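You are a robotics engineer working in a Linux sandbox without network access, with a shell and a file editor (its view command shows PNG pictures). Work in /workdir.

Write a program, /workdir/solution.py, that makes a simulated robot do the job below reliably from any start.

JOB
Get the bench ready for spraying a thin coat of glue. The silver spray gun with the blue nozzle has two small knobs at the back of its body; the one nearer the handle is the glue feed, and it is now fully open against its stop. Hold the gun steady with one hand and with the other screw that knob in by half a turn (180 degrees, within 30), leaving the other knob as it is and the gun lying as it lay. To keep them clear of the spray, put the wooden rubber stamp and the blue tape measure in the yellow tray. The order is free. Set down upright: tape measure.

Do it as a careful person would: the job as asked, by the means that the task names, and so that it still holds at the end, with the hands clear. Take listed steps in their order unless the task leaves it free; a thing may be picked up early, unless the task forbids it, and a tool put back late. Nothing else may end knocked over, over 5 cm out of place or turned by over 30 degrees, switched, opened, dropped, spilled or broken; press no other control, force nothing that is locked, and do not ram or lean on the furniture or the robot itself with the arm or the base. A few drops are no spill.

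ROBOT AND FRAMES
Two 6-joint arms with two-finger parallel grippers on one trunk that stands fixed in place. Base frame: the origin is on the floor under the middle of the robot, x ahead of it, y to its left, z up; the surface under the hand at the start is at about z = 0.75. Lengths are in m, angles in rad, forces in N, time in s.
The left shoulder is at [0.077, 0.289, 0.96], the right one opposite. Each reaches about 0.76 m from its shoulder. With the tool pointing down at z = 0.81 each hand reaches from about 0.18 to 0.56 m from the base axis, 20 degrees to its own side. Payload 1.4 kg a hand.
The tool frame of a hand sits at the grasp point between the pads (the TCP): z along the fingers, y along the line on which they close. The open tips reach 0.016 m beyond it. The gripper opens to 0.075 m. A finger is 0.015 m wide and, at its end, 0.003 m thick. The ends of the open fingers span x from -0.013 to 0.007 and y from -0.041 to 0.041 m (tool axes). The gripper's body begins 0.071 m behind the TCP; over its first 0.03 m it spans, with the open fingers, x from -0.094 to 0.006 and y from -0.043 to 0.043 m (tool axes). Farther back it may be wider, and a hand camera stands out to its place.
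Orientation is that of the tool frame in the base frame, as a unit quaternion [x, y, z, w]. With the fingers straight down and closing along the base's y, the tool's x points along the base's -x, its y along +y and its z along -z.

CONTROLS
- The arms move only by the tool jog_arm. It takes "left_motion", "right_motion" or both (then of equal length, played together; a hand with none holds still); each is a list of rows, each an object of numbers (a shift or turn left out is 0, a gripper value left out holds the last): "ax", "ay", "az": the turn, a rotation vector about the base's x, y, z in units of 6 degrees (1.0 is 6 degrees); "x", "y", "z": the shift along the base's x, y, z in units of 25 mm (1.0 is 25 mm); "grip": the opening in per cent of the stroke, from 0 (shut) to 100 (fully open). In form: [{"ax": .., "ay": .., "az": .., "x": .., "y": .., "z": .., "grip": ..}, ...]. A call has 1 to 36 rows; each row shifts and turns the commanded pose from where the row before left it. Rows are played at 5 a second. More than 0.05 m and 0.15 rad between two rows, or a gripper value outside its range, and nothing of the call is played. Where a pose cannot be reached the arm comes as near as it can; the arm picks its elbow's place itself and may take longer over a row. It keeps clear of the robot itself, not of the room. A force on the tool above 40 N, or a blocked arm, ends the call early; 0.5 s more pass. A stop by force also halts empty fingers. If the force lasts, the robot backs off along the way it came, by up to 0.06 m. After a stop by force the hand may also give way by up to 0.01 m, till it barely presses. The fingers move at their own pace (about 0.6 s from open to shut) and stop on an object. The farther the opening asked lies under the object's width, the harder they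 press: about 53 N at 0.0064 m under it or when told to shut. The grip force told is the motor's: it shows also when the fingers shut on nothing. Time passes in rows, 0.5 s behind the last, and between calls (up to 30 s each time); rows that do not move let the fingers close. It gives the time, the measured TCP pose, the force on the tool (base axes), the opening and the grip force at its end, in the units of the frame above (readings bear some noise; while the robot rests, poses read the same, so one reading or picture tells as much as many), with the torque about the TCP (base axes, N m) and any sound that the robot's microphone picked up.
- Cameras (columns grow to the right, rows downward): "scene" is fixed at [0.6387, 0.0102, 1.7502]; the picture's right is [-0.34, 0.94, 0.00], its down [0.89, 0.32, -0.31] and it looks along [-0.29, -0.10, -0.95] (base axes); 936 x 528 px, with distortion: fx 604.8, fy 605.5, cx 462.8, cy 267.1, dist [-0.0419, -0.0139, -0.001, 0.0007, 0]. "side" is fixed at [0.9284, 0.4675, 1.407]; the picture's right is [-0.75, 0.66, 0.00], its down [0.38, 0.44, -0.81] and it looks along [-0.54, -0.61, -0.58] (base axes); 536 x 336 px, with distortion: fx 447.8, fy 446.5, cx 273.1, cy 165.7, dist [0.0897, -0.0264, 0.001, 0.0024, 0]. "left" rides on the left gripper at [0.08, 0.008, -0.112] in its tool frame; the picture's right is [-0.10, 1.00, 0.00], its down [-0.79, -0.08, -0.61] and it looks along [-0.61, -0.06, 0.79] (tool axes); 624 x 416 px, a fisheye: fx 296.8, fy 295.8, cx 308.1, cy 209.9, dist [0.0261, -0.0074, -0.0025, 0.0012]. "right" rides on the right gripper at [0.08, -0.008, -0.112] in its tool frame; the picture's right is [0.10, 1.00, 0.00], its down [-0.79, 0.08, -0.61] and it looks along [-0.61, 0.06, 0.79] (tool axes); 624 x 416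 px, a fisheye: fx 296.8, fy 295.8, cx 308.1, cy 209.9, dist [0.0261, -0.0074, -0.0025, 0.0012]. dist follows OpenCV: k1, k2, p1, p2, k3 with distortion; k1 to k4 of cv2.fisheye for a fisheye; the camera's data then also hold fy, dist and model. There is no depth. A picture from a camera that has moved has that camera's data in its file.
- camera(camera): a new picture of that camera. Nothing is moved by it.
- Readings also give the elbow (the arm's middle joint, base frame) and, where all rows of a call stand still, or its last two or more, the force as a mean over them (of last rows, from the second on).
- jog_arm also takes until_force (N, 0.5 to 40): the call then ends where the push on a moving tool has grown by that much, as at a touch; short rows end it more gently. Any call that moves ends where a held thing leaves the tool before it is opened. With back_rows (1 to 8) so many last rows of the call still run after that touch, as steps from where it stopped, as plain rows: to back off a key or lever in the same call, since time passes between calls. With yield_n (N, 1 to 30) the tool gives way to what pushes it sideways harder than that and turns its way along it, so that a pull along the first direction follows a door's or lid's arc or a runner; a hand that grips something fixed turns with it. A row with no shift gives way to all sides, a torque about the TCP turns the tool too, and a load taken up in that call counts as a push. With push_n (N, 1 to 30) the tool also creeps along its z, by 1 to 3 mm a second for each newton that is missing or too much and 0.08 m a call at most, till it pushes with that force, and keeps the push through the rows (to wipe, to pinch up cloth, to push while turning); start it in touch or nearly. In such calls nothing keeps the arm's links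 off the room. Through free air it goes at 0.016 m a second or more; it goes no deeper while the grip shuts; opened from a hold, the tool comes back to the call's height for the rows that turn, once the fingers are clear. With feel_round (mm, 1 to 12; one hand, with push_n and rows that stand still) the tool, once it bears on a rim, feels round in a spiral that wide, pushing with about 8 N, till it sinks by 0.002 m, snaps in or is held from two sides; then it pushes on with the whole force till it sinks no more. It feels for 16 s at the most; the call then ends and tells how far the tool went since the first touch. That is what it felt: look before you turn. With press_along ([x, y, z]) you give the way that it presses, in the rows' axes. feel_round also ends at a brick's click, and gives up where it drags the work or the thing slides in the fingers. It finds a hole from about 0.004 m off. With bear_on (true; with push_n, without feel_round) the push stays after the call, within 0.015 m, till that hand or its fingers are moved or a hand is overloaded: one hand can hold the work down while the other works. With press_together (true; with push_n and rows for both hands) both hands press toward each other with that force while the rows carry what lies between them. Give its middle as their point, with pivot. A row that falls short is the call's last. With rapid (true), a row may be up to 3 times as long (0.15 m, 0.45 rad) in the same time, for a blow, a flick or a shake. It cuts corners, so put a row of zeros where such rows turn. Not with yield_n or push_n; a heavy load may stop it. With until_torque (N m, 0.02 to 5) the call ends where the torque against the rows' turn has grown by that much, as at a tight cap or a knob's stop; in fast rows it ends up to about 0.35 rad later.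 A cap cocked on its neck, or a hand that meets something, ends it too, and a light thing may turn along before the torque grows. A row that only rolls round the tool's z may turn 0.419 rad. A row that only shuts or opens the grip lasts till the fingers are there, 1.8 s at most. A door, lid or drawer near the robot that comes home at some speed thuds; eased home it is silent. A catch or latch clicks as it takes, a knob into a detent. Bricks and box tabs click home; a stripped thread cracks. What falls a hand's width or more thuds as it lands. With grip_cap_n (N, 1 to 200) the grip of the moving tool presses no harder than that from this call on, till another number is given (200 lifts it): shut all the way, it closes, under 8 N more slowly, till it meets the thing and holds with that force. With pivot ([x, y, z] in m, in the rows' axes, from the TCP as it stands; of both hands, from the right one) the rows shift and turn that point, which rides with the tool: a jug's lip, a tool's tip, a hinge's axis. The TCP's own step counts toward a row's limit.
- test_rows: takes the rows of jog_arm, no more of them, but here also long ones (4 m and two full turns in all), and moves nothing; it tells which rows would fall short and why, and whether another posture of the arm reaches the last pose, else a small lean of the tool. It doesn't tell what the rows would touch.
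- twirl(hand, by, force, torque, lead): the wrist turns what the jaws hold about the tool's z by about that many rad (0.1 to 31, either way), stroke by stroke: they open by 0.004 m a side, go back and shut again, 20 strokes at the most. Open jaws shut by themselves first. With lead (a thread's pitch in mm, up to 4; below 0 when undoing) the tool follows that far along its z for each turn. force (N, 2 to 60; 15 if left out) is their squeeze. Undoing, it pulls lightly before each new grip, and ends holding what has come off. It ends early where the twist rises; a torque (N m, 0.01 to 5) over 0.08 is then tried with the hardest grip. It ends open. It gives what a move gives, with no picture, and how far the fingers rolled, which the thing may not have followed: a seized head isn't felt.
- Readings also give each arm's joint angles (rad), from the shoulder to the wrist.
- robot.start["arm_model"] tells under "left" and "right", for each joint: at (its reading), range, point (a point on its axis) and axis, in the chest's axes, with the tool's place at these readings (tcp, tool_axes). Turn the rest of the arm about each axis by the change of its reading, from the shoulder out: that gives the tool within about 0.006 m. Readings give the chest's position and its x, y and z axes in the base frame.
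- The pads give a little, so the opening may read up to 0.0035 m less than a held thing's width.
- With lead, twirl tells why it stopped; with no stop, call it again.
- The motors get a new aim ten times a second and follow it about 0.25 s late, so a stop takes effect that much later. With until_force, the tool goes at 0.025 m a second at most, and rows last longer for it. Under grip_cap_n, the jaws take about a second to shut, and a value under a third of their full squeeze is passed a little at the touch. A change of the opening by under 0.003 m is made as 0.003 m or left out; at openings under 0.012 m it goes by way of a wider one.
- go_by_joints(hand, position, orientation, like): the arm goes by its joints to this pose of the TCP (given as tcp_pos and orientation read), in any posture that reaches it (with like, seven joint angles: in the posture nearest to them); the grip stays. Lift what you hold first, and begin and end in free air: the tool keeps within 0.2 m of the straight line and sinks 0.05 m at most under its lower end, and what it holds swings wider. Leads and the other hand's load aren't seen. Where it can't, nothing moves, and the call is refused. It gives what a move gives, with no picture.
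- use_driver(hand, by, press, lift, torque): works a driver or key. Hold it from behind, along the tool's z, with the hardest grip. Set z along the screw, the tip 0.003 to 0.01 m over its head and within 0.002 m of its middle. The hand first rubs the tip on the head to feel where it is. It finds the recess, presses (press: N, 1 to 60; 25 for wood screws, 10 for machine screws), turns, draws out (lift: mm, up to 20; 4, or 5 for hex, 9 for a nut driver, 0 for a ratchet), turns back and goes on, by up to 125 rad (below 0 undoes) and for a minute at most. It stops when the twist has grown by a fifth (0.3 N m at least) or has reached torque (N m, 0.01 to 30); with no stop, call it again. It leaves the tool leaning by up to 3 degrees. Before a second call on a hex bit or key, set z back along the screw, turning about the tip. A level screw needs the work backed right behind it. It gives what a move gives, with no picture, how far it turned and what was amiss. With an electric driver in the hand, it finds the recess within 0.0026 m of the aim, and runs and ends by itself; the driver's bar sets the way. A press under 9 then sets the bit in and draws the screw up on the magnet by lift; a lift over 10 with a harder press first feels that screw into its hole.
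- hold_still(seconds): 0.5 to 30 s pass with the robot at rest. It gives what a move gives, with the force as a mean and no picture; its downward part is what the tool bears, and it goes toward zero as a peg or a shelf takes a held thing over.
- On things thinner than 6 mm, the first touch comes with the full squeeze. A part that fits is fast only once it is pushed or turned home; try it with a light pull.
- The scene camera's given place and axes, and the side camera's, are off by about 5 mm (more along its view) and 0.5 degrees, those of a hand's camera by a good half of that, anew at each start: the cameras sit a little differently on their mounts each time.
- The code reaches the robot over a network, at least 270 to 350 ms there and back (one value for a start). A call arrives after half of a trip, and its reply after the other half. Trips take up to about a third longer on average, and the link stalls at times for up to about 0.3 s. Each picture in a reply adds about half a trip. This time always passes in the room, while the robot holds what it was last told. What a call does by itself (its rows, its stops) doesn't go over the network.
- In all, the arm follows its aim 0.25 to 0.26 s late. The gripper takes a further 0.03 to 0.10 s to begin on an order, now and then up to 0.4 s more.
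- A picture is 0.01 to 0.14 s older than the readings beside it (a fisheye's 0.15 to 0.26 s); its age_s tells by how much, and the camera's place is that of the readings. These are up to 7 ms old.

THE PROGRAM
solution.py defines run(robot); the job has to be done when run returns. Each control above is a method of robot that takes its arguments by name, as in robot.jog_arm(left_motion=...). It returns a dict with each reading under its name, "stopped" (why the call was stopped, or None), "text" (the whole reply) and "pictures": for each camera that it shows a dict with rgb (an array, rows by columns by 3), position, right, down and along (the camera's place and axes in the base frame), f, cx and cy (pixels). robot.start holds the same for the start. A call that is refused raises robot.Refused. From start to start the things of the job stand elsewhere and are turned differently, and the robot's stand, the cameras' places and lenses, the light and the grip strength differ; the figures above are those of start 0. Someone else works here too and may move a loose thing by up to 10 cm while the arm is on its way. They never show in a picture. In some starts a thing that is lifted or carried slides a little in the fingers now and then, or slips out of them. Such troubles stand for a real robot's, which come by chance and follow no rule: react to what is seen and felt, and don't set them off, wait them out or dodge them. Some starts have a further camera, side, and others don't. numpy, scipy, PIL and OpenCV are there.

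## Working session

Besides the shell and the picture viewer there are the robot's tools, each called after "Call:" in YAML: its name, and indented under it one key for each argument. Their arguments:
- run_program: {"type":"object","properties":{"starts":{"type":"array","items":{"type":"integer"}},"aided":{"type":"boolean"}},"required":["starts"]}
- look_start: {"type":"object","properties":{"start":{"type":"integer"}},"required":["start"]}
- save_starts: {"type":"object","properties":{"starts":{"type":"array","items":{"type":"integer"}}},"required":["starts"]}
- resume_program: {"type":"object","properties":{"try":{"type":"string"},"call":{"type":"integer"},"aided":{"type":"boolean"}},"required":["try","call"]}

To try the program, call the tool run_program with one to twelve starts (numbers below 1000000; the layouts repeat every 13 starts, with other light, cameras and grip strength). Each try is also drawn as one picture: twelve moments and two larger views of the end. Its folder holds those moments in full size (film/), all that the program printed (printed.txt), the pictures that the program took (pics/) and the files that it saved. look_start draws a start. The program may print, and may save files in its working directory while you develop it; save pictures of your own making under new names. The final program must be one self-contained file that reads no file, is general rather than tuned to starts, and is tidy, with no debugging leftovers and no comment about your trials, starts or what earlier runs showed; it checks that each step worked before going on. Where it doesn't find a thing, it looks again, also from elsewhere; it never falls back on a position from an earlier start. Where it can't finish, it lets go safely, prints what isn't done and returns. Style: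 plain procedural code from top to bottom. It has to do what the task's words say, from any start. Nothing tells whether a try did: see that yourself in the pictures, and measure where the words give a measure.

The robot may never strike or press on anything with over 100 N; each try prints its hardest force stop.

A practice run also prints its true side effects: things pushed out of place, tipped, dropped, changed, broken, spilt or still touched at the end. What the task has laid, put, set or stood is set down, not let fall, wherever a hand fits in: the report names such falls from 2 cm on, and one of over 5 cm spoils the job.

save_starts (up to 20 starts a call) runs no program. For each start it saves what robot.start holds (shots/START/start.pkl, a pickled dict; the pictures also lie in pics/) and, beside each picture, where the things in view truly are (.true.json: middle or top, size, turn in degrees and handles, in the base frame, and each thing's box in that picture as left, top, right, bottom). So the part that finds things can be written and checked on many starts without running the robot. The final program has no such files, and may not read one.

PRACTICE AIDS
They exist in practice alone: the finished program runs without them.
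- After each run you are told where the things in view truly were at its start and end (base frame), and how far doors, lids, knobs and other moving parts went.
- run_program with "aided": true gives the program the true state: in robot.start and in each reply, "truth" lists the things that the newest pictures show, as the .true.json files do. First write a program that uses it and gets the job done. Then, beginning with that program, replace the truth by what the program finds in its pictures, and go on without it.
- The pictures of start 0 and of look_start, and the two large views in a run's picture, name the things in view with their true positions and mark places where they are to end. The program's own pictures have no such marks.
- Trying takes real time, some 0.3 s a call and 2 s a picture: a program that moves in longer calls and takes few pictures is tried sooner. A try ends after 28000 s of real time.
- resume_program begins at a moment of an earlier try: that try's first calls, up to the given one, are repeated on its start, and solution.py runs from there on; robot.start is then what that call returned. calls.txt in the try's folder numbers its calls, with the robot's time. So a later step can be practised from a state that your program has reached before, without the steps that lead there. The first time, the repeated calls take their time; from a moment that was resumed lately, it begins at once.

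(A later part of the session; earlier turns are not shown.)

```bash
cd /workdir; ls; ls runs | tail -20; wc -l src/*.py; grep "^Look\|^LIE\|^TURN\|^PLAN\|^SURVEY\|STALE\|LOST\|pic.*tray\|steps" runs/029_start454/out.txt | cut -c1-260
```

```text
F.json
P.json
an1.py
an2.py
c1.py
c2.py
c3.py
dev.py
f1.py
f10.py
f11.py
f2.py
f3.py
f4.py
f5.py
f6.py
f7.py
f8.py
f9.py
fit0.py
g1.py
g10.py
g11.py
g12.py
g13.py
g14.py
g2.py
g3.py
g4.py
g5.py
g6.py
g7.py
g8.py
g9.py
geo.py
h1.py
h2.py
h3.py
h4.py
h5.py
head0.py
ik1.py
k1.py
k2.py
k3.py
k4.py
kin.py
lib.py
lib_old.py
m1.py
m2.py
m3.py
m4.py
m5.py
m6.py
out.txt
ov.py
p1.py
p2.py
pics
plot.py
runs
s2.py
sheet.py
shots
show.py
solution.py
solution_017.py
src
src_025
stamp_views.pkl
start0
t1.py
t2.py
t3.py
t4.py
t5.py
t6.py
tape_views.pkl
truth.py
v
views.pkl
views2.pkl
x1.py
x2.py
x3.py
x4.py
x5.py
x6.py
027_start435
027_start436
028_start437
028_start438
028_start439
028_start440
028_start441
028_start442
028_start443
028_start444
028_start445
028_start446
028_start447
028_start448
029_start449
029_start450
029_start451
029_start452
029_start453
029_start454
  153 src/a_geom.py
  167 src/b_shapes.py
  115 src/c_fit.py
  205 src/d_motion.py
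  157 src/e_find.py
  254 src/f_stow.py
  100 src/f_turn.py
  188 src/g_knob.py
   26 src/h_run.py
 1365 total
SURVEY t8 pics 3 {'spray': '536 -112 22', 'tray': '303 144 138', 'tape ': '397 -37 33', 'stamp': '421 -209 149'}
STALE tape measure [-35.7 -76.5   0.0]
PLAN t8 tape measure right lean 24 spot [-30.0   0.0] -75
  pic 3 tape measure LOST 0.75
  pic 4 tape measure LOST 0.75
Looking again: the right hand's camera does not see the tape measure where it was.
SURVEY t27 pics 6 {'spray': '536 -111 21', 'tray': '303 144 139', 'tape ': '398 -34 -144', 'stamp': '421 -209 146'}
  pic 6 tray sup 0.88 sh 0.83 off [ -0.0  34.0  10.8] [  4.4  -3.0   0.2] z 10
  pic 7 tray LOST 0.93
LIE tape measure t58
SURVEY t58 pics 9 {'spray': '536 -111 21', 'tray': '303 145 138', 'tape ': '396 -37 32', 'stamp': '421 -210 148'}
STALE tray [ 60.5 -53.7   0.0]
PLAN t58 tape measure left lean 0 spot [ 50.0   0.0] 90
Looking again: the tape measure is not in the fingers.
SURVEY t94 pics 13 {'spray': '536 -112 21', 'tray': '303 144 138', 'tape ': '418 -73 23', 'stamp': '422 -208 145'}
  pic 13 tray sup 0.85 sh 0.63 off [  0.0  27.5  11.7] [  4.0  -2.8   1.1] z 11
LIE SIDE t113
TURN left pitch -38 to [416.3 -89.4] 150 tilt 82 0.9 s
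  steps ['12.1 F-1.8', '-2.0>10.5 F0.6', '10.5>11.4 F-2.8']
SURVEY t168 pics 20 {'spray': '536 -111 21', 'tray': '303 144 138', 'tape ': '406 -76 -117', 'stamp': '421 -210 148'}
  pic 20 tray sup 0.91 sh 0.47 off [  2.2  34.4   9.4] [  3.9  -2.8   0.5] z 9
  pic 21 tray LOST 0.71
LIE END t201
TURN left pitch -38 to [430.0 -97.3] 150 tilt 82 0.8 s
  steps ['14.2 F-1.2', '-2.0>12.7 F1.7', '12.7>13.3 F-3.2']
SURVEY t255 pics 28 {'spray': '536 -111 21', 'tray': '303 144 138', 'tape ': '406 -83 150', 'stamp': '422 -209 151'}
  pic 28 tray LOST 0.01
  pic 29 tray sup 0.88 sh 0.56 off [  4.2  36.3  14.4] [  3.2  -3.6   1.2] z 14
LIE tape measure t285
SURVEY t285 pics 31 {'spray': '536 -111 21', 'tray': '303 145 138', 'tape ': '407 -85 147', 'stamp': '421 -210 146'}
PLAN t285 tape measure left lean 24 spot [-40.0   0.0] 0
Looking again: the tape measure is not in the fingers.
SURVEY t319 pics 36 {'spray': '536 -111 21', 'tray': '303 144 138', 'tape ': '390 -9 144', 'stamp': '421 -209 154'}
  pic 36 tray sup 0.96 sh 0.24 off [  4.2  36.2   1.7] [  0.4  -0.0   0.5] z 1
  pic 37 tray sup 0.81 sh 0.72 off [ -0.1  42.2  16.6] [  5.2  -2.3   1.5] z 16
LIE tape measure t351
SURVEY t351 pics 39 {'spray': '536 -111 21', 'tray': '303 144 138', 'tape ': '390 -11 142', 'stamp': '422 -209 143'}
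PLAN t351 tape measure left lean 12 spot [-40.0   0.0] 0
  pic 44 tray sup 1.00 sh 0.42 off [  1.1   1.2   2.2] [ -0.6  -0.6  -2.2] z 2
  pic 45 tray sup 1.00 sh 0.38 off [ -2.1  -0.9   1.4] [  0.7  -0.6   0.1] z 3
  steps ['14.6 F-3.9', '-2.0>2.2 F2.2', '2.2>2.5 F-1.6']
SURVEY t396 pics 47 {'spray': '536 -111 21', 'tray': '299 148 138', 'tape ': '329 116 136', 'stamp': '421 -210 151'}
STALE stamp [ -4.5 -75.8   0.0]
PLAN t396 stamp right lean 36 spot [ 50.0 -12.0] 105
Looking again: the right hand's camera does not see the stamp where it was.
SURVEY t413 pics 50 {'spray': '536 -111 21', 'tray': '299 148 138', 'tape ': '329 114 132', 'stamp': '422 -209 147'}
PLAN t413 stamp right lean 36 spot [ 50.0  12.0] 90
  pic 55 tray sup 0.68 sh 0.33 off [ 21.0  49.3   5.9] [  1.8   0.8  -1.0] z 6
  pic 56 tray sup 0.89 sh 0.47 off [-37.3   8.1  13.0] [  4.5  -3.1   4.1] z 19
  steps ['11.4 F-0.9', '-2.0>5.0 F4.1', '5.0>5.9 F0.4']
SURVEY t476 pics 58 {'spray': '536 -111 21', 'tray': '279 178 140', 'tape ': '256 247 127', 'stamp': '247 185 46'}
STALE gun [ 11.7  54.1   0.0]
SURVEY t696 pics 79 {'spray': '536 -113 22', 'tray': '279 178 140', 'tape ': '256 247 126', 'stamp': '246 184 53'}
```

```bash
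cd /workdir; cat src/f_stow.py
```

```text
# ---------------------------------------------------------------------- putting a thing in the tray
# Grasps are poses of the fingers in the thing's frame, spots are poses of the thing in the tray's frame.

CONTACT = np.array([-8, 0, -5]) * MM
PICK_PLAY, RELEASE_PLAY = 32 * MM, 20 * MM  # how much wider than the thing the fingers open
PICKING_HAND, RELEASING_HAND = hand_bulk(TAPE.width + PICK_PLAY), hand_bulk(TAPE.width + RELEASE_PLAY)
STAND = make_bulk([(BEAM.min(0), BEAM.max(0))])
TRAY_FLOOR = 4 * MM
HOVER = 0.11
CARRY_HEIGHTS = (0.068, 0.11)


def grasp_on(thing, yaw, pitch, roll, rise):
    return tool(thing.hold + rise * MM * Z, yaw, pitch, roll) @ pose(-CONTACT)


def in_tray(frame, tray):
    return bool(np.all(abs(place(invert(tray), frame[:3, 3])[:2]) < [0.095, 0.065]))


def obstacles(places, *but):
    names = set(places) - {thing.name for thing in but}
    return [(STAND, np.eye(4))] + [(thing.bulk, places[thing.name]) for thing in THINGS if thing.name in names]


def squeeze(room, wanted=22 * MM):
    """The cost of passing this near to something."""
    return max(0.0, wanted - room) / MM if room > 5 * MM else np.inf


def strain(rig, hand, target):
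    """The cost of a pose to the arm; infinite where the hand could not work there and just above."""
    _, spare, twist = stance(rig, hand, raised(target, CARRY_HEIGHTS[1]))
    return abs(twist) / 30 + max(0.0, 0.06 - spare) / 0.005 if spare > 0.018 and abs(twist) < 105 else np.inf


def effort(rig, hand, target, others):
    """The cost of coming down to a pose with the open hand."""
    cost = strain(rig, hand, target)
    if cost == np.inf or solve(rig, hand, raised(target, HOVER)) is None:
        return np.inf
    return cost + squeeze(gap(PICKING_HAND, target, others))


def tray_spots(thing, places):
    """Spots with their cost, the best first: clear of the walls, of other things and of the work on the gun."""
    tray, others = places[TRAY.name], obstacles(places, thing)
    if GUN.name in places:
        others += [(PICKING_HAND, places[GUN.name] @ grasp) for grasp in (hook_grasp(), knob_grasp(FIRST_ROLL, 12))]
    spots = [standing((x * MM, y * MM), yaw, TRAY_FLOOR)
             for x, y, yaw in product(range(-60, 61, 10), (-24, -12, 0, 12, 24), range(0, 180, 15))]
    spots = np.array([spot for spot in spots if gap(thing.bulk, spot, [(TRAY.bulk, np.eye(4))]) > 8 * MM])
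    costs = np.array([squeeze(gap(thing.bulk, tray @ spot, others)) + abs(spot[1, 3]) / 0.02 for spot in spots])
    if not is_stowed(STAMP if thing is TAPE else TAPE, places):
        apart = length(spots[:, None, :2, 3] - spots[:, :2, 3])
        costs += (costs + np.maximum(0.1 - apart, 0) / 0.004).min(1)
    return [(costs[i] - costs.min(), spun(spots[i], flip)) for i in costs.argsort() if costs[i] < 100
            for flip in (0, 180)]


def choose_spot(rig, hand, thing, grasp, spots, places, limit=100):
    best = None
    for cost, spot in spots:
        if cost >= limit:
            break
        target = places[TRAY.name] @ spot @ grasp
        cost += strain(rig, hand, target)
        if cost < limit:
            cost += squeeze(gap(RELEASING_HAND, target, obstacles(places, thing)), 18 * MM)
        if cost < limit and solve(rig, hand, raised(target, CARRY_HEIGHTS[1])) is not None:
            limit, best = cost, spot
    return limit, best


def plan(rig, thing, places):
    """Chooses the hand and the grasp with which the thing is best taken and set in the tray."""
    frame, spots, picks = places[thing.name], tray_spots(thing, places), []
    for hand, yaw, pitch, roll, rise in product(HANDS, thing.yaws, (0, 12, 24, 36), thing.rolls, thing.rises):
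        grasp = grasp_on(thing, yaw, pitch, roll, rise)
        cost = effort(rig, hand, frame @ grasp, obstacles(places, thing)) + pitch / 6 + abs(roll) + 1.2 * rise
        picks.append((cost, hand, grasp, grasp_on(thing, yaw, pitch, 0, rise)))
    least, best = 200, None
    for cost, hand, grasp, hold in sorted(picks, key=lambda pick: pick[0]):
        more, spot = choose_spot(rig, hand, thing, hold, spots, places, min(100, least - cost))
        if spot is not None:
            least, best = cost + more, SimpleNamespace(hand=hand, grasp=grasp, hold=hold, spot=spot, to_tray=True)
    if best is None:
        raise Unfinished(f"neither hand can take the {thing.name} to the tray")
    return best


def aim(rig, hand, fingers):
    """The tool pose that puts the fingers there."""
    return fingers @ invert(rig.arms[hand].fingers)


def sight_thing(rig, hand, thing, guess, load=()):
    """The thing as the hand's camera places it. It has to be about where it was thought to be."""
    leeway = 0.06 + 0.02 * misses(rig, thing, guess)
    for _ in range(2):
        cam = look(rig, hand)
        fingers = fingers_pose(rig, hand, cam)
        blockers = gripper_solids(fingers, opening(rig, hand)) + [faces(place(fingers, body), 6 * MM) for body in load]
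        frame = sight(cam, thing, guess, blockers + [faces(BEAM)])
        if frame is not None:
            step = difference(frame, guess)
            if length(step[:2]) < leeway and length(step[3:]) < 8 * leeway:
                return frame
    rig.missed[thing.name].append(guess[:2, 3])
    raise Unfinished(f"the {hand} hand's camera does not see the {thing.name} where it was")


def level(frame):
    return pose(frame[:3, 3], turn(Z, heading(frame)))


def over(rig, hand, target):
    """The target, at the height at which the hand is now."""
    return raised(target, tcp(rig, hand)[2, 3] - target[2, 3])


def lower(rig, hand, target, grip=None):
    """Lines up over the target and goes straight down to it."""
    settle(rig, hand, over(rig, hand, target), 3 * MM)
    if not move(rig, hand, target, grip, speed=0.06):
        raise Unfinished(f"the {hand} hand was stopped on its way down")


def holds(rig, hand, thing):
    return abs(opening(rig, hand) - thing.width) < 6 * MM and rig.reading[hand + "_grip_force"] > 10


def check_held(rig, hand, thing):
    if not holds(rig, hand, thing):
        raise Unfinished(f"the {thing.name} is not in the fingers")


def pick_up(rig, thing, frame, job):
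    """Steers the fingers round the thing by sight and grips it."""
    hand = job.hand
    swing(rig, hand, raised(aim(rig, hand, frame @ job.grasp), HOVER), free=True)
    frame = level(sight_thing(rig, hand, thing, frame))
    move(rig, hand, raised(aim(rig, hand, frame @ job.grasp), 0.058), thing.width + PICK_PLAY)
    frame = level(sight_thing(rig, hand, thing, frame))
    lower(rig, hand, aim(rig, hand, frame @ job.grasp))
    target = aim(rig, hand, level(sight_thing(rig, hand, thing, frame)) @ job.grasp)
    if length(difference(target, tcp(rig, hand))[:3]) > 0.015:
        raise Unfinished(f"the {thing.name} is not between the fingers")
    settle(rig, hand, target, 1.5 * MM)
    if abs(set_grip(rig, hand, 0, 60) - thing.width) > 0.05 * thing.width + 0.2 * MM:
        set_grip(rig, hand, thing.width + RELEASE_PLAY)
        raise Unfinished(f"the fingers have not closed on the {thing.name} alone")


def slippage(rig, thing, job):
    """How far the held thing has slid down in the fingers, as the hand's camera shows it."""
    check_held(rig, job.hand, thing)
    cam = look(rig, job.hand)
    fingers = fingers_pose(rig, job.hand, cam)
    gripped, blockers = fingers @ invert(job.hold), gripper_solids(fingers, opening(rig, job.hand))
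    fits = [refine(cam, thing.shape, raised(gripped, -depth * MM), [3 * MM, 3 * MM, 8 * MM, 0.05, 0.05, 0.05],
                   blockers, (16, 12, 8, 6, 4, 3, 3)) for depth in (0, 12, 24, 36)]
    return max(0.0, gripped[2, 3] - max(fits, key=lambda fit: fit.support).frame[2, 3])


def carry(rig, thing, job, target, others):
    """Takes the held thing to above the target, as low as the things on the way allow; gives its slippage."""
    hand = job.hand
    for height in CARRY_HEIGHTS:
        start, end = (raised(frame, job.home[2, 3] + height - frame[2, 3]) for frame in (tcp(rig, hand), target))
        way = map(arc(rig, hand, start, end), np.linspace(0, 1, 16))
        if min(min(gap(RELEASING_HAND, frame, others), gap(thing.bulk, frame @ invert(job.hold), others))
               for frame in way) > 18 * MM:
            break
    move(rig, hand, start, speed=0.08, free=True)
    slid = slippage(rig, thing, job)
    if slid > 6 * MM:
        move(rig, hand, raised(start, slid), speed=0.08, free=True)
        check_held(rig, hand, thing)
    swing(rig, hand, raised(end, slid), speed=0.12, free=True)
    return slippage(rig, thing, job)


def set_down(rig, hand, target, slid):
    """Lowers the load until the arm feels it stand, then opens the fingers."""
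    for height in np.arange(slid - 2 * MM, -24 * MM, -7 * MM):
        goal = raised(target, height)
        if not move(rig, hand, goal, speed=0.03) or tcp(rig, hand)[2, 3] - goal[2, 3] > 3.5 * MM:
            break
    move(rig, hand, tcp(rig, hand))
    set_grip(rig, hand, opening(rig, hand) + RELEASE_PLAY)


def put_in_tray(rig, thing, places, job):
    hand, tray, spot = job.hand, places[TRAY.name], job.spot @ job.hold
    slid = carry(rig, thing, job, aim(rig, hand, tray @ spot), obstacles(places, thing, TRAY))
    load = [place(invert(raised(job.hold, slid)), body) for body in thing.shape.bodies]
    tray = sight_thing(rig, hand, TRAY, tray, load)
    lower(rig, hand, raised(aim(rig, hand, tray @ spot), slid + 0.018))
    tray = sight_thing(rig, hand, TRAY, tray, load)
    settle(rig, hand, raised(aim(rig, hand, tray @ spot), slid + 0.014), 3 * MM)
    check_held(rig, hand, thing)
    set_down(rig, hand, aim(rig, hand, tray @ spot), slid)


def put_on_bench(rig, thing, places, job, target):
    slid = carry(rig, thing, job, target, obstacles(places, thing))
    lower(rig, job.hand, raised(target, slid + 0.014))
    set_down(rig, job.hand, target, slid)


def fetch(rig, thing, places, job):
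    """One go at moving the thing. If that fails with the thing in hand, it is put back."""
    hand = job.hand
    try:
        pick_up(rig, thing, places[thing.name], job)
        job.home, unloaded = tcp(rig, hand), rig.arms[hand].sag
        try:
            if job.to_tray:
                put_in_tray(rig, thing, places, job)
            else:
                put_on_bench(rig, thing, places, job, aim(rig, hand, job.spot @ job.hold))
        finally:
            if holds(rig, hand, thing):
                put_on_bench(rig, thing, places, job, job.home)
            rig.arms[hand].sag = unloaded
    finally:
        move(rig, hand, raised(tcp(rig, hand), max(0, BENCH + 0.14 - tcp(rig, hand)[2, 3])), speed=0.08)
        park(rig, hand)


def is_stowed(thing, places):
    return thing.name in places and TRAY.name in places and in_tray(places[thing.name], places[TRAY.name])


def stow(rig, thing, places):
    """Gives where the things are once this one has been set down in the tray, or after six goes at it."""
    disturbed = False
    for _ in range(6):
        if is_stowed(thing, places) and not disturbed:
            break
        try:
            if thing.name in places and TRAY.name in places:
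                fetch(rig, thing, places, plan(rig, thing, places))
                disturbed = False
        except Unfinished as trouble:
            print(f"Looking again: {trouble}.")
            disturbed = True
            if thing is TAPE and rig.upright:
                rig.upright = stand_up(rig)
        places = survey(rig)
    return places
```

```bash
cd /workdir; cat runs/029_start454/out.txt | cut -c1-220 | sed -n 1,140p; cat dev.py
```

```text
SURVEY t8 pics 3 {'spray': '536 -112 22', 'tray': '303 144 138', 'tape ': '397 -37 33', 'stamp': '421 -209 149'}
STALE tape measure [-35.7 -76.5   0.0]
PLAN t8 tape measure right lean 24 spot [-30.0   0.0] -75
  pic 3 tape measure LOST 0.75
  pic 4 tape measure LOST 0.75
Looking again: the right hand's camera does not see the tape measure where it was.
  search 5 scene TOP ['0.71 398 -36 29']
  search 5 scene SIDE ['0.54 394 -32 -147']
SURVEY t27 pics 6 {'spray': '536 -111 21', 'tray': '303 144 139', 'tape ': '398 -34 -144', 'stamp': '421 -209 146'}
  pic 6 tray sup 0.88 sh 0.83 off [ -0.0  34.0  10.8] [  4.4  -3.0   0.2] z 10
  inspect 6 tape measure ['0.92 (0.88 1.00) 403 -5 33']
  inspect 6 END ['0.90 (0.85 1.00) 401 -6 -147']
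  inspect 6 TOP ['0.78 (0.64 1.00) 396 -9 33']
  inspect 6 SIDE ['0.52 (0.40 1.00) 392 2 -147']
  inspect 7 tray ['0.21 (0.93 0.20) 349 145 46']
  pic 7 tray LOST 0.93
  inspect 7 tape measure ['0.98 (0.99 1.00) 395 -37 -151']
  inspect 7 END ['0.75 (0.64 1.00) 396 -48 29']
  inspect 7 TOP ['0.58 (0.35 1.00) 400 -43 -148']
LIE tape measure t58
SURVEY t58 pics 9 {'spray': '536 -111 21', 'tray': '303 145 138', 'tape ': '396 -37 32', 'stamp': '421 -210 148'}
STALE tray [ 60.5 -53.7   0.0]
PLAN t58 tape measure left lean 0 spot [ 50.0   0.0] 90
  pic 9 tape measure sup 0.92 sh 1.00 off [ -0.3  -0.3   3.4] [  0.5  -1.8  -1.8] z 3
  pic 10 tape measure sup 0.91 sh 1.00 off [ -1.4   0.6   1.4] [  1.5  -2.5   0.1] z 5
  pic 11 tape measure sup 0.85 sh 1.00 off [ -2.3  -1.9   1.9] [  0.6  -2.8   0.3] z 7
  grip left 31.9 mm 56 N 
   t86 l 6 ask [ -0.0 -53.2 -99.0  99.0  -0.0  -0.0] short [  2.7  -9.4   2.2   1.1   3.7   4.7] mm [ -0.6  -0.3   3.9] F [ -0.6   0.6  -2.5] stopped in row 7 (left hand): the held thing left the tool; the commanded pose
Looking again: the tape measure is not in the fingers.
  search 12 scene tape measure ['0.67 412 -60 24']
  search 12 scene END ['0.62 413 -58 -150']
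  search 12 scene TOP ['0.60 412 -60 18']
SURVEY t94 pics 13 {'spray': '536 -112 21', 'tray': '303 144 138', 'tape ': '418 -73 23', 'stamp': '422 -208 145'}
  pic 13 tray sup 0.85 sh 0.63 off [  0.0  27.5  11.7] [  4.0  -2.8   1.1] z 11
  inspect 13 tape measure ['0.71 (0.64 1.00) 425 -45 106']
  inspect 13 END ['0.71 (0.65 1.00) 427 -46 109']
  inspect 13 TOP ['0.58 (0.49 1.00) 425 -46 105']
  inspect 13 SIDE ['0.87 (0.79 1.00) 425 -48 24']
LIE SIDE t113
TURN left pitch -38 to [416.3 -89.4] 150 tilt 82 0.9 s
  pic 14 tape measure sup 0.77 sh 1.00 off [ -5.4  -2.2  10.1] [  0.5  -0.6  -3.0] z 10
  pic 15 tape measure sup 0.71 sh 1.00 off [ -1.6  -1.8   0.1] [ -0.5   0.3   0.4] z 10
  pic 16 tape measure sup 0.56 sh 1.00 off [ -0.8  -0.2  -1.2] [  0.9  -0.1   0.1] z 9
  grip left 66.7 mm 55 N 
     slid 0
     slid 0
  steps ['12.1 F-1.8', '-2.0>10.5 F0.6', '10.5>11.4 F-2.8']
  set down: ended [  5.4  -5.2  11.5]
  search 19 scene tape measure ['0.67 407 -77 65']
  search 19 scene END ['0.72 406 -76 -117']
  search 19 scene TOP ['0.69 406 -79 66']
  search 19 scene SIDE ['0.51 129 287 38']
SURVEY t168 pics 20 {'spray': '536 -111 21', 'tray': '303 144 138', 'tape ': '406 -76 -117', 'stamp': '421 -210 148'}
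  pic 20 tray sup 0.91 sh 0.47 off [  2.2  34.4   9.4] [  3.9  -2.8   0.5] z 9
  inspect 20 tape measure ['0.86 (0.80 1.00) 415 -46 64']
  inspect 20 END ['0.85 (0.79 1.00) 416 -46 -117']
  inspect 20 TOP ['0.73 (0.58 1.00) 408 -56 63']
  inspect 20 SIDE ['0.52 (0.40 1.00) 407 -34 -117']
  inspect 21 tray ['0.20 (0.60 0.22) 323 114 48']
  pic 21 tray LOST 0.71
  inspect 21 tape measure ['0.60 (0.52 1.00) 410 -84 -118']
  inspect 21 END ['0.73 (0.71 1.00) 409 -84 -118']
  inspect 21 TOP ['0.52 (0.44 1.00) 422 -89 67']
LIE END t201
TURN left pitch -38 to [430.0 -97.3] 150 tilt 82 0.8 s
  pic 22 tape measure sup 0.88 sh 1.00 off [  4.2   0.3  -5.0] [  0.6  -1.8  -2.1] z -5
  pic 23 tape measure sup 0.90 sh 1.00 off [ -2.3  -0.5   1.9] [ -3.4  -0.0   0.1] z -3
  pic 24 tape measure sup 0.81 sh 1.00 off [ -4.2  -2.2   3.5] [ -6.7   1.5  -0.3] z 0
  grip left 31.9 mm 56 N 
     slid 0
     slid 0
  steps ['14.2 F-1.2', '-2.0>12.7 F1.7', '12.7>13.3 F-3.2']
  set down: ended [  7.0  -7.4  13.4]
  search 27 scene TOP ['0.70 403 -81 153']
  search 27 scene SIDE ['0.57 408 -77 -101']
SURVEY t255 pics 28 {'spray': '536 -111 21', 'tray': '303 144 138', 'tape ': '406 -83 150', 'stamp': '422 -209 151'}
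  inspect 28 tray []
  pic 28 tray LOST 0.01
  inspect 28 tape measure ['0.91 (0.86 1.00) 412 -59 146']
  inspect 28 END ['0.91 (0.87 1.00) 410 -57 147']
  inspect 28 TOP ['0.79 (0.65 1.00) 409 -57 145']
  inspect 28 SIDE ['0.54 (0.41 1.00) 416 -49 146']
  pic 29 tray sup 0.88 sh 0.56 off [  4.2  36.3  14.4] [  3.2  -3.6   1.2] z 14
  inspect 29 tape measure ['0.96 (0.98 1.00) 418 -58 148']
  inspect 29 END ['0.74 (0.65 1.00) 419 -45 -28']
  inspect 29 TOP ['0.61 (0.39 1.00) 424 -44 -27']
LIE tape measure t285
SURVEY t285 pics 31 {'spray': '536 -111 21', 'tray': '303 145 138', 'tape ': '407 -85 147', 'stamp': '421 -210 146'}
PLAN t285 tape measure left lean 24 spot [-40.0   0.0] 0
  pic 31 tape measure sup 0.83 sh 1.00 off [ -0.2  -0.6   9.6] [  1.7   0.6  -2.0] z 10
  pic 32 tape measure sup 0.85 sh 1.00 off [ -0.4   0.1   0.5] [  1.2  -0.3   0.2] z 10
  pic 33 tape measure sup 0.78 sh 1.00 off [ -1.0  -2.0   0.1] [ -0.2  -1.9  -0.9] z 10
  grip left 31.9 mm 56 N 
     slid 0
   t312 l 11 ask [-99.0 -99.0  99.0 -99.0 -99.0 -99.0] short [-102.7 -260.1 342.0 -85.9 -62.5 -130.2] mm [-41.9  69.8  -0.8] F [ -0.9   0.5  -0.7] stopped in row 7 (left hand): the held thing left the tool; the commanded
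Looking again: the tape measure is not in the fingers.
  search 35 scene TOP ['0.72 386 -7 144']
  search 35 scene SIDE ['0.55 392 -3 -103']
SURVEY t319 pics 36 {'spray': '536 -111 21', 'tray': '303 144 138', 'tape ': '390 -9 144', 'stamp': '421 -209 154'}
  pic 36 tray sup 0.96 sh 0.24 off [  4.2  36.2   1.7] [  0.4  -0.0   0.5] z 1
  inspect 36 tape measure ['0.90 (0.85 1.00) 391 20 142']
  inspect 36 END ['0.91 (0.87 1.00) 390 23 143']
  inspect 36 TOP ['0.80 (0.67 1.00) 389 22 140']
  inspect 36 SIDE ['0.53 (0.39 1.00) 397 30 142']
  pic 37 tray sup 0.81 sh 0.72 off [ -0.1  42.2  16.6] [  5.2  -2.3   1.5] z 16
  inspect 37 tape measure ['0.97 (0.98 1.00) 396 24 144']
  inspect 37 END ['0.72 (0.61 1.00) 397 37 -32']
  inspect 37 TOP ['0.58 (0.52 1.00) 398 24 147']
LIE tape measure t351
SURVEY t351 pics 39 {'spray': '536 -111 21', 'tray': '303 144 138', 'tape ': '390 -11 142', 'stamp': '422 -209 143'}
PLAN t351 tape measure left lean 12 spot [-40.0   0.0] 0
  pic 39 tape measure sup 0.84 sh 1.00 off [  1.2   0.2   6.6] [  1.2  -0.1  -2.0] z 7
  pic 40 tape measure sup 0.85 sh 1.00 off [ -2.0  -0.4   1.1] [  1.6   0.8  -0.5] z 8
  pic 41 tape measure sup 0.81 sh 1.00 off [ -0.4  -1.0   0.4] [  0.4  -0.7  -0.0] z 8
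  grip left 31.9 mm 56 N 
     slid 1
     slid 0
  pic 44 tray sup 1.00 sh 0.42 off [  1.1   1.2   2.2] [ -0.6  -0.6  -2.2] z 2
  pic 45 tray sup 1.00 sh 0.38 off [ -2.1  -0.9   1.4] [  0.7  -0.6   0.1] z 3
  steps ['14.6 F-3.9', '-2.0>2.2 F2.2', '2.2>2.5 F-1.6']
  set down: ended [ -2.4   2.6   2.5]
SURVEY t396 pics 47 {'spray': '536 -111 21', 'tray': '299 148 138', 'tape ': '329 116 136', 'stamp': '421 -210 151'}
STALE stamp [ -4.5 -75.8   0.0]
PLAN t396 stamp right lean 36 spot [ 50.0 -12.0] 105
  pic 47 stamp sup 0.90 sh 1.00 off [ 21.9  83.9   8.7] [ -1.0  -2.6   0.7] z 9
  pic 48 stamp sup 0.88 sh 1.00 off [ 22.2  84.2   8.2] [ -0.8  -2.3   1.0] z 8
Looking again: the right hand's camera does not see the stamp where it was.
SURVEY t413 pics 50 {'spray': '536 -111 21', 'tray': '299 148 138', 'tape ': '329 114 132', 'stamp': '422 -209 147'}
PLAN t413 stamp right lean 36 spot [ 50.0  12.0] 90
  pic 50 stamp sup 0.93 sh 1.00 off [ 17.5  14.6   9.1] [  0.8  -3.4   5.0] z 9
  pic 51 stamp sup 0.91 sh 1.00 off [ -4.2  -0.8  -1.4] [  0.9  -3.3   0.3] z 8
  pic 52 stamp sup 0.85 sh 1.00 off [ -5.0  -2.0   0.6] [  0.1  -2.7   0.8] z 8
  grip right 28.6 mm 56 N 
     slid 1
     slid 0
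  pic 55 tray sup 0.68 sh 0.33 off [ 21.0  49.3   5.9] [  1.8   0.8  -1.0] z 6
  pic 56 tray sup 0.89 sh 0.47 off [-37.3   8.1  13.0] [  4.5  -3.1   4.1] z 19
  steps ['11.4 F-0.9', '-2.0>5.0 F4.1', '5.0>5.9 F0.4']
  set down: ended [  0.1   0.4   5.7]
SURVEY t476 pics 58 {'spray': '536 -111 21', 'tray': '279 178 140', 'tape ': '256 247 127', 'stamp': '247 185 46'}


# ---- development hooks
import pickle as _pk, time as _tm
np.set_printoptions(precision=1, suppress=True, linewidth=200, formatter={'float': lambda x: '%5.1f' % x})
LOG = []; TRUE = {}
_look, _refine, _drive, _run = look, refine, drive, run
VERBOSE = False
def look(rig, camera):
    reply = rig.robot.camera(camera=camera); cam = reply['pictures'][camera]; cam['n'] = len(LOG)
    for t in reply.get('truth') or []: TRUE[t['name']] = t
    LOG.append(dict(cam=cam, name=camera, reading={k: v for k, v in rig.reading.items() if k != 'pictures'}, fits=[], truth=dict(TRUE)))
    return cam
def refine(cam, shape, frame, spread, blockers=(), *a, **k):
    r = _refine(cam, shape, frame, spread, blockers, *a, **k)
    if 'n' in cam:
        m = outline(cam, shape, r.frame, blockers)
        LOG[cam['n']]['fits'].append(dict(frame=r.frame, support=r.support, share=r.share, pixels=m.pixels, start=frame, blockers=blockers))
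    return r
def drive(rig, hand, goals, grip=None, **o):
    q0 = posture(rig, hand); ok = _drive(rig, hand, goals, grip, **o)
    odd = [k for k in rig.reading if any(w in k for w in ('reach', 'clear', 'short', 'sound', 'heard'))]
    if VERBOSE or odd or not ok:
        e = difference(forward(rig.arms[hand], goals[-1])[0], tcp(rig, hand))
        print('   t%.0f' % rig.reading['clock'], hand[0], len(goals), 'ask', np.clip((goals[-1] - q0) * 1000, -99, 99), 'short', (goals[-1] - posture(rig, hand)) * 1000, 'mm', e[:3] * 1000, 'F', np.array(rig.reading[hand + '_contact_force']), rig.reading['stopped'] or '', [(k, rig.reading[k]) for k in odd] or '')
    return ok
import builtins as _bi
_OUT = open('out.txt', 'w')
def print(*a, **k): _bi.print(*a, file=_OUT, flush=True)
def run(robot):
    try: _run(robot)
    except Unfinished as e: print('UNFINISHED', e)
    finally:
        for e in LOG: e['cam'] = {k: v for k, v in e['cam'].items() if isinstance(k, str)}
        _pk.dump(LOG, open('log.pkl', 'wb'))
_set_grip = set_grip
def set_grip(rig, hand, width, force=200):
    w = _set_grip(rig, hand, width, force)
    if width < 0.004: print('  grip', hand, '%.1f mm %.0f N' % (w * 1000, rig.reading[hand + '_grip_force']), rig.reading['stopped'] or '')
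    return w
def knobs():
    if 'glue flow knob' not in TRUE: return ''
    k = TRUE['glue flow knob']; return 'TRUE %.1f %s piv %s' % (360 - k['now'], TRUE.get('spray width knob', {}).get('now'), np.array(k['pivot']) * 1000)
if 'sight_gun' in globals():
    _sight, _stroke = sight_gun, stroke
    def sight_gun(rig, hand, gun, afar=False):
        g, f = _sight(rig, hand, gun, afar); e = LOG[-1]
        print('  pic', len(LOG) - 1, hand[0], 'sup', '%.2f (%d)' % ([x['support'] for x in e['fits'] if x['frame'] is g][0], len(e['fits'])), 'moved', difference(g, gun)[:3] * 1000, 'corner', place(f, TIP_CORNER) * 1000, 'roll %.1f' % roll_of(f), 'w %.1f' % (opening(rig, hand) * 1000), knobs())
        return g, f
    def stroke(rig, gun, bend, degrees):
        g, t = _stroke(rig, gun, bend, degrees); print('STROKE asked %.1f turned %.1f sum %.1f' % (degrees, t, rig.turned + t), 'bend', bend * 1000); return g, t

if 'plan' in globals():
    _plan, _sight2, _search, _set_down, _survey, _settle = plan, sight, search, set_down, survey, settle
    def plan(rig, thing, places):
        job = _plan(rig, thing, places)
        print('PLAN t%.0f' % rig.reading['clock'], thing.name, job.hand, 'lean %.0f' % np.degrees(np.arccos(-job.grasp[2, 2])), 'spot', job.spot[:2, 3] * 1000, '%.0f' % heading(job.spot))
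        return job
    def sight(cam, thing, guess, blockers):
        f = _sight2(cam, thing, guess, blockers); e = LOG[cam['n']]
        mine = [x for x in e['fits'] if f is not None and length(x['frame'][:3, 3] - f[:3, 3]) < 1e-9]
        e.setdefault('chosen', []).extend(mine[:1])
        print('  pic', cam['n'], thing.name, 'LOST %.2f' % max(x['support'] for x in e['fits']) if f is None else 'sup %.2f sh %.2f off %s %s z %.0f' % (mine[0]['support'], mine[0]['share'], difference(f, guess)[:3] * 1000, np.degrees(difference(f, guess)[3:]), (f[2, 3] - BENCH) * 1000))
        return f
    def survey(rig, *a):
        p = _survey(rig, *a); print('SURVEY t%.0f pics %d' % (rig.reading['clock'], len(LOG)), {k[:5]: '%.0f %.0f %.0f' % (v[0, 3] * 1000, v[1, 3] * 1000, heading(v)) for k, v in p.items()}); return p
    def search(cam, thing, *a, **k):
        f = _search(cam, thing, *a, **k)
        if len(a) < 3 and (cam['model'] == 'fisheye' or not f or f[0].score < thing.sure + 0.03): print('  search', cam['n'], LOG[cam['n']]['name'], nm(thing), ['%.2f %.0f %.0f %.0f' % (x.score, *(x.frame[:2, 3] * 1000), heading(x.frame)) for x in f[:1]])
        return f
    _slippage = slippage
    def slippage(rig, thing, job):
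        d = _slippage(rig, thing, job); print('     slid %.0f' % (d * 1000)); return d
    def set_down(rig, hand, target, slid):
        global move
        old = move; steps = []
        def move(rig, hand, goal, *a, **k):
            r = old(rig, hand, goal, *a, **k); steps.append('%.1f>%.1f F%.1f' % ((goal[2, 3] - target[2, 3]) * 1000, (tcp(rig, hand)[2, 3] - target[2, 3]) * 1000, rig.reading[hand + '_contact_force'][2])); return r
        steps.append('%.1f F%.1f' % ((tcp(rig, hand)[2, 3] - target[2, 3]) * 1000, rig.reading[hand + '_contact_force'][2]))
        try: _set_down(rig, hand, target, slid)
        finally: move = old
        print('  steps', steps); print('  set down: ended', difference(tcp(rig, hand), target)[:3] * 1000)

def nm(t): return 'END' if t is ON_END else 'SIDE' if t is ON_SIDE else 'TOP' if t is ON_TOP else t.name
_inspect, _plan_turn, _put_in_tray = inspect, plan_turn, put_in_tray
def inspect(rig, places):
    global search
    old = search
    def search(cam, thing, *a, **k):
        f = _search(cam, thing, *a, **k); print('  inspect', cam['n'], nm(thing), ['%.2f (%.2f %.2f) %.0f %.0f %.0f' % (x.score, x.support, x.share, *(x.frame[:2, 3] * 1000), heading(x.frame)) for x in f[:1]]); LOG[cam['n']]['search'] = a; return f
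    try: lie, f = _inspect(rig, places)
    finally: search = old
    print('LIE', nm(lie), 't%.0f' % rig.reading['clock']); return lie, f
def plan_turn(rig, lie, places):
    t = _tm.time(); job = _plan_turn(rig, lie, places)
    print('TURN', job.hand, 'pitch %.0f' % np.degrees(np.arcsin(-job.grasp[2, 0])), 'to', job.spot[:2, 3] * 1000, '%.0f' % heading(job.spot), 'tilt %.0f' % np.degrees(np.arccos(job.spot[2, 2])), '%.1f s' % (_tm.time() - t)); return job
TOPPLE = None
if TOPPLE:
    _done = []
    def put_in_tray(rig, thing, places, job):
        if _done: return _put_in_tray(rig, thing, places, job)
        _done.append(1); hand, tray = job.hand, places[TRAY.name]
        rng = np.random.default_rng(int(abs(rig.robot.start['left_tcp_pos'][0]) * 1e4))
        start, end = raised(tcp(rig, hand), 0.068), raised(aim(rig, hand, tray @ job.spot @ job.hold), 0.064)
        way = list(map(arc(rig, hand, start, end), np.linspace(0, 1, 60)))
        inside = [np.all(abs(place(invert(tray), f[:3, 3])[:2]) < np.array([0.1, 0.07]) + rng.uniform(*TOPPLE)) for f in way]
        move(rig, hand, start); swing(rig, hand, way[inside.index(True)]); set_grip(rig, hand, 0.040)
        raise Unfinished('test drop')
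    def set_glue_feed(rig, places): return places
MOVED = False
if MOVED:
    _once = set(); _plan3, _work_knob = plan, work_knob
    def stale(rig, frame, tag):
        rng = np.random.default_rng(int(abs(rig.robot.start['left_tcp_pos'][0]) * 1e4) + len(_once)); _once.add(tag)
        while True:
            a = rng.uniform(0, 6.28); d = rng.uniform(.04, .1) * np.array([np.cos(a), np.sin(a), 0])
            if tag == 'gun' or 0.27 < frame[0, 3] + d[0] < 0.47: break
        print('STALE', tag, d * 1000); return pose(d) @ frame
    def plan(rig, thing, places):
        if thing.name not in _once: places[thing.name] = stale(rig, places[thing.name], thing.name)
        elif 'tray' not in _once: places['tray'] = stale(rig, places['tray'], 'tray')
        return _plan3(rig, thing, places)
    def work_knob(rig, gun): return _work_knob(rig, gun if 'gun' in _once else stale(rig, gun, 'gun'))
```

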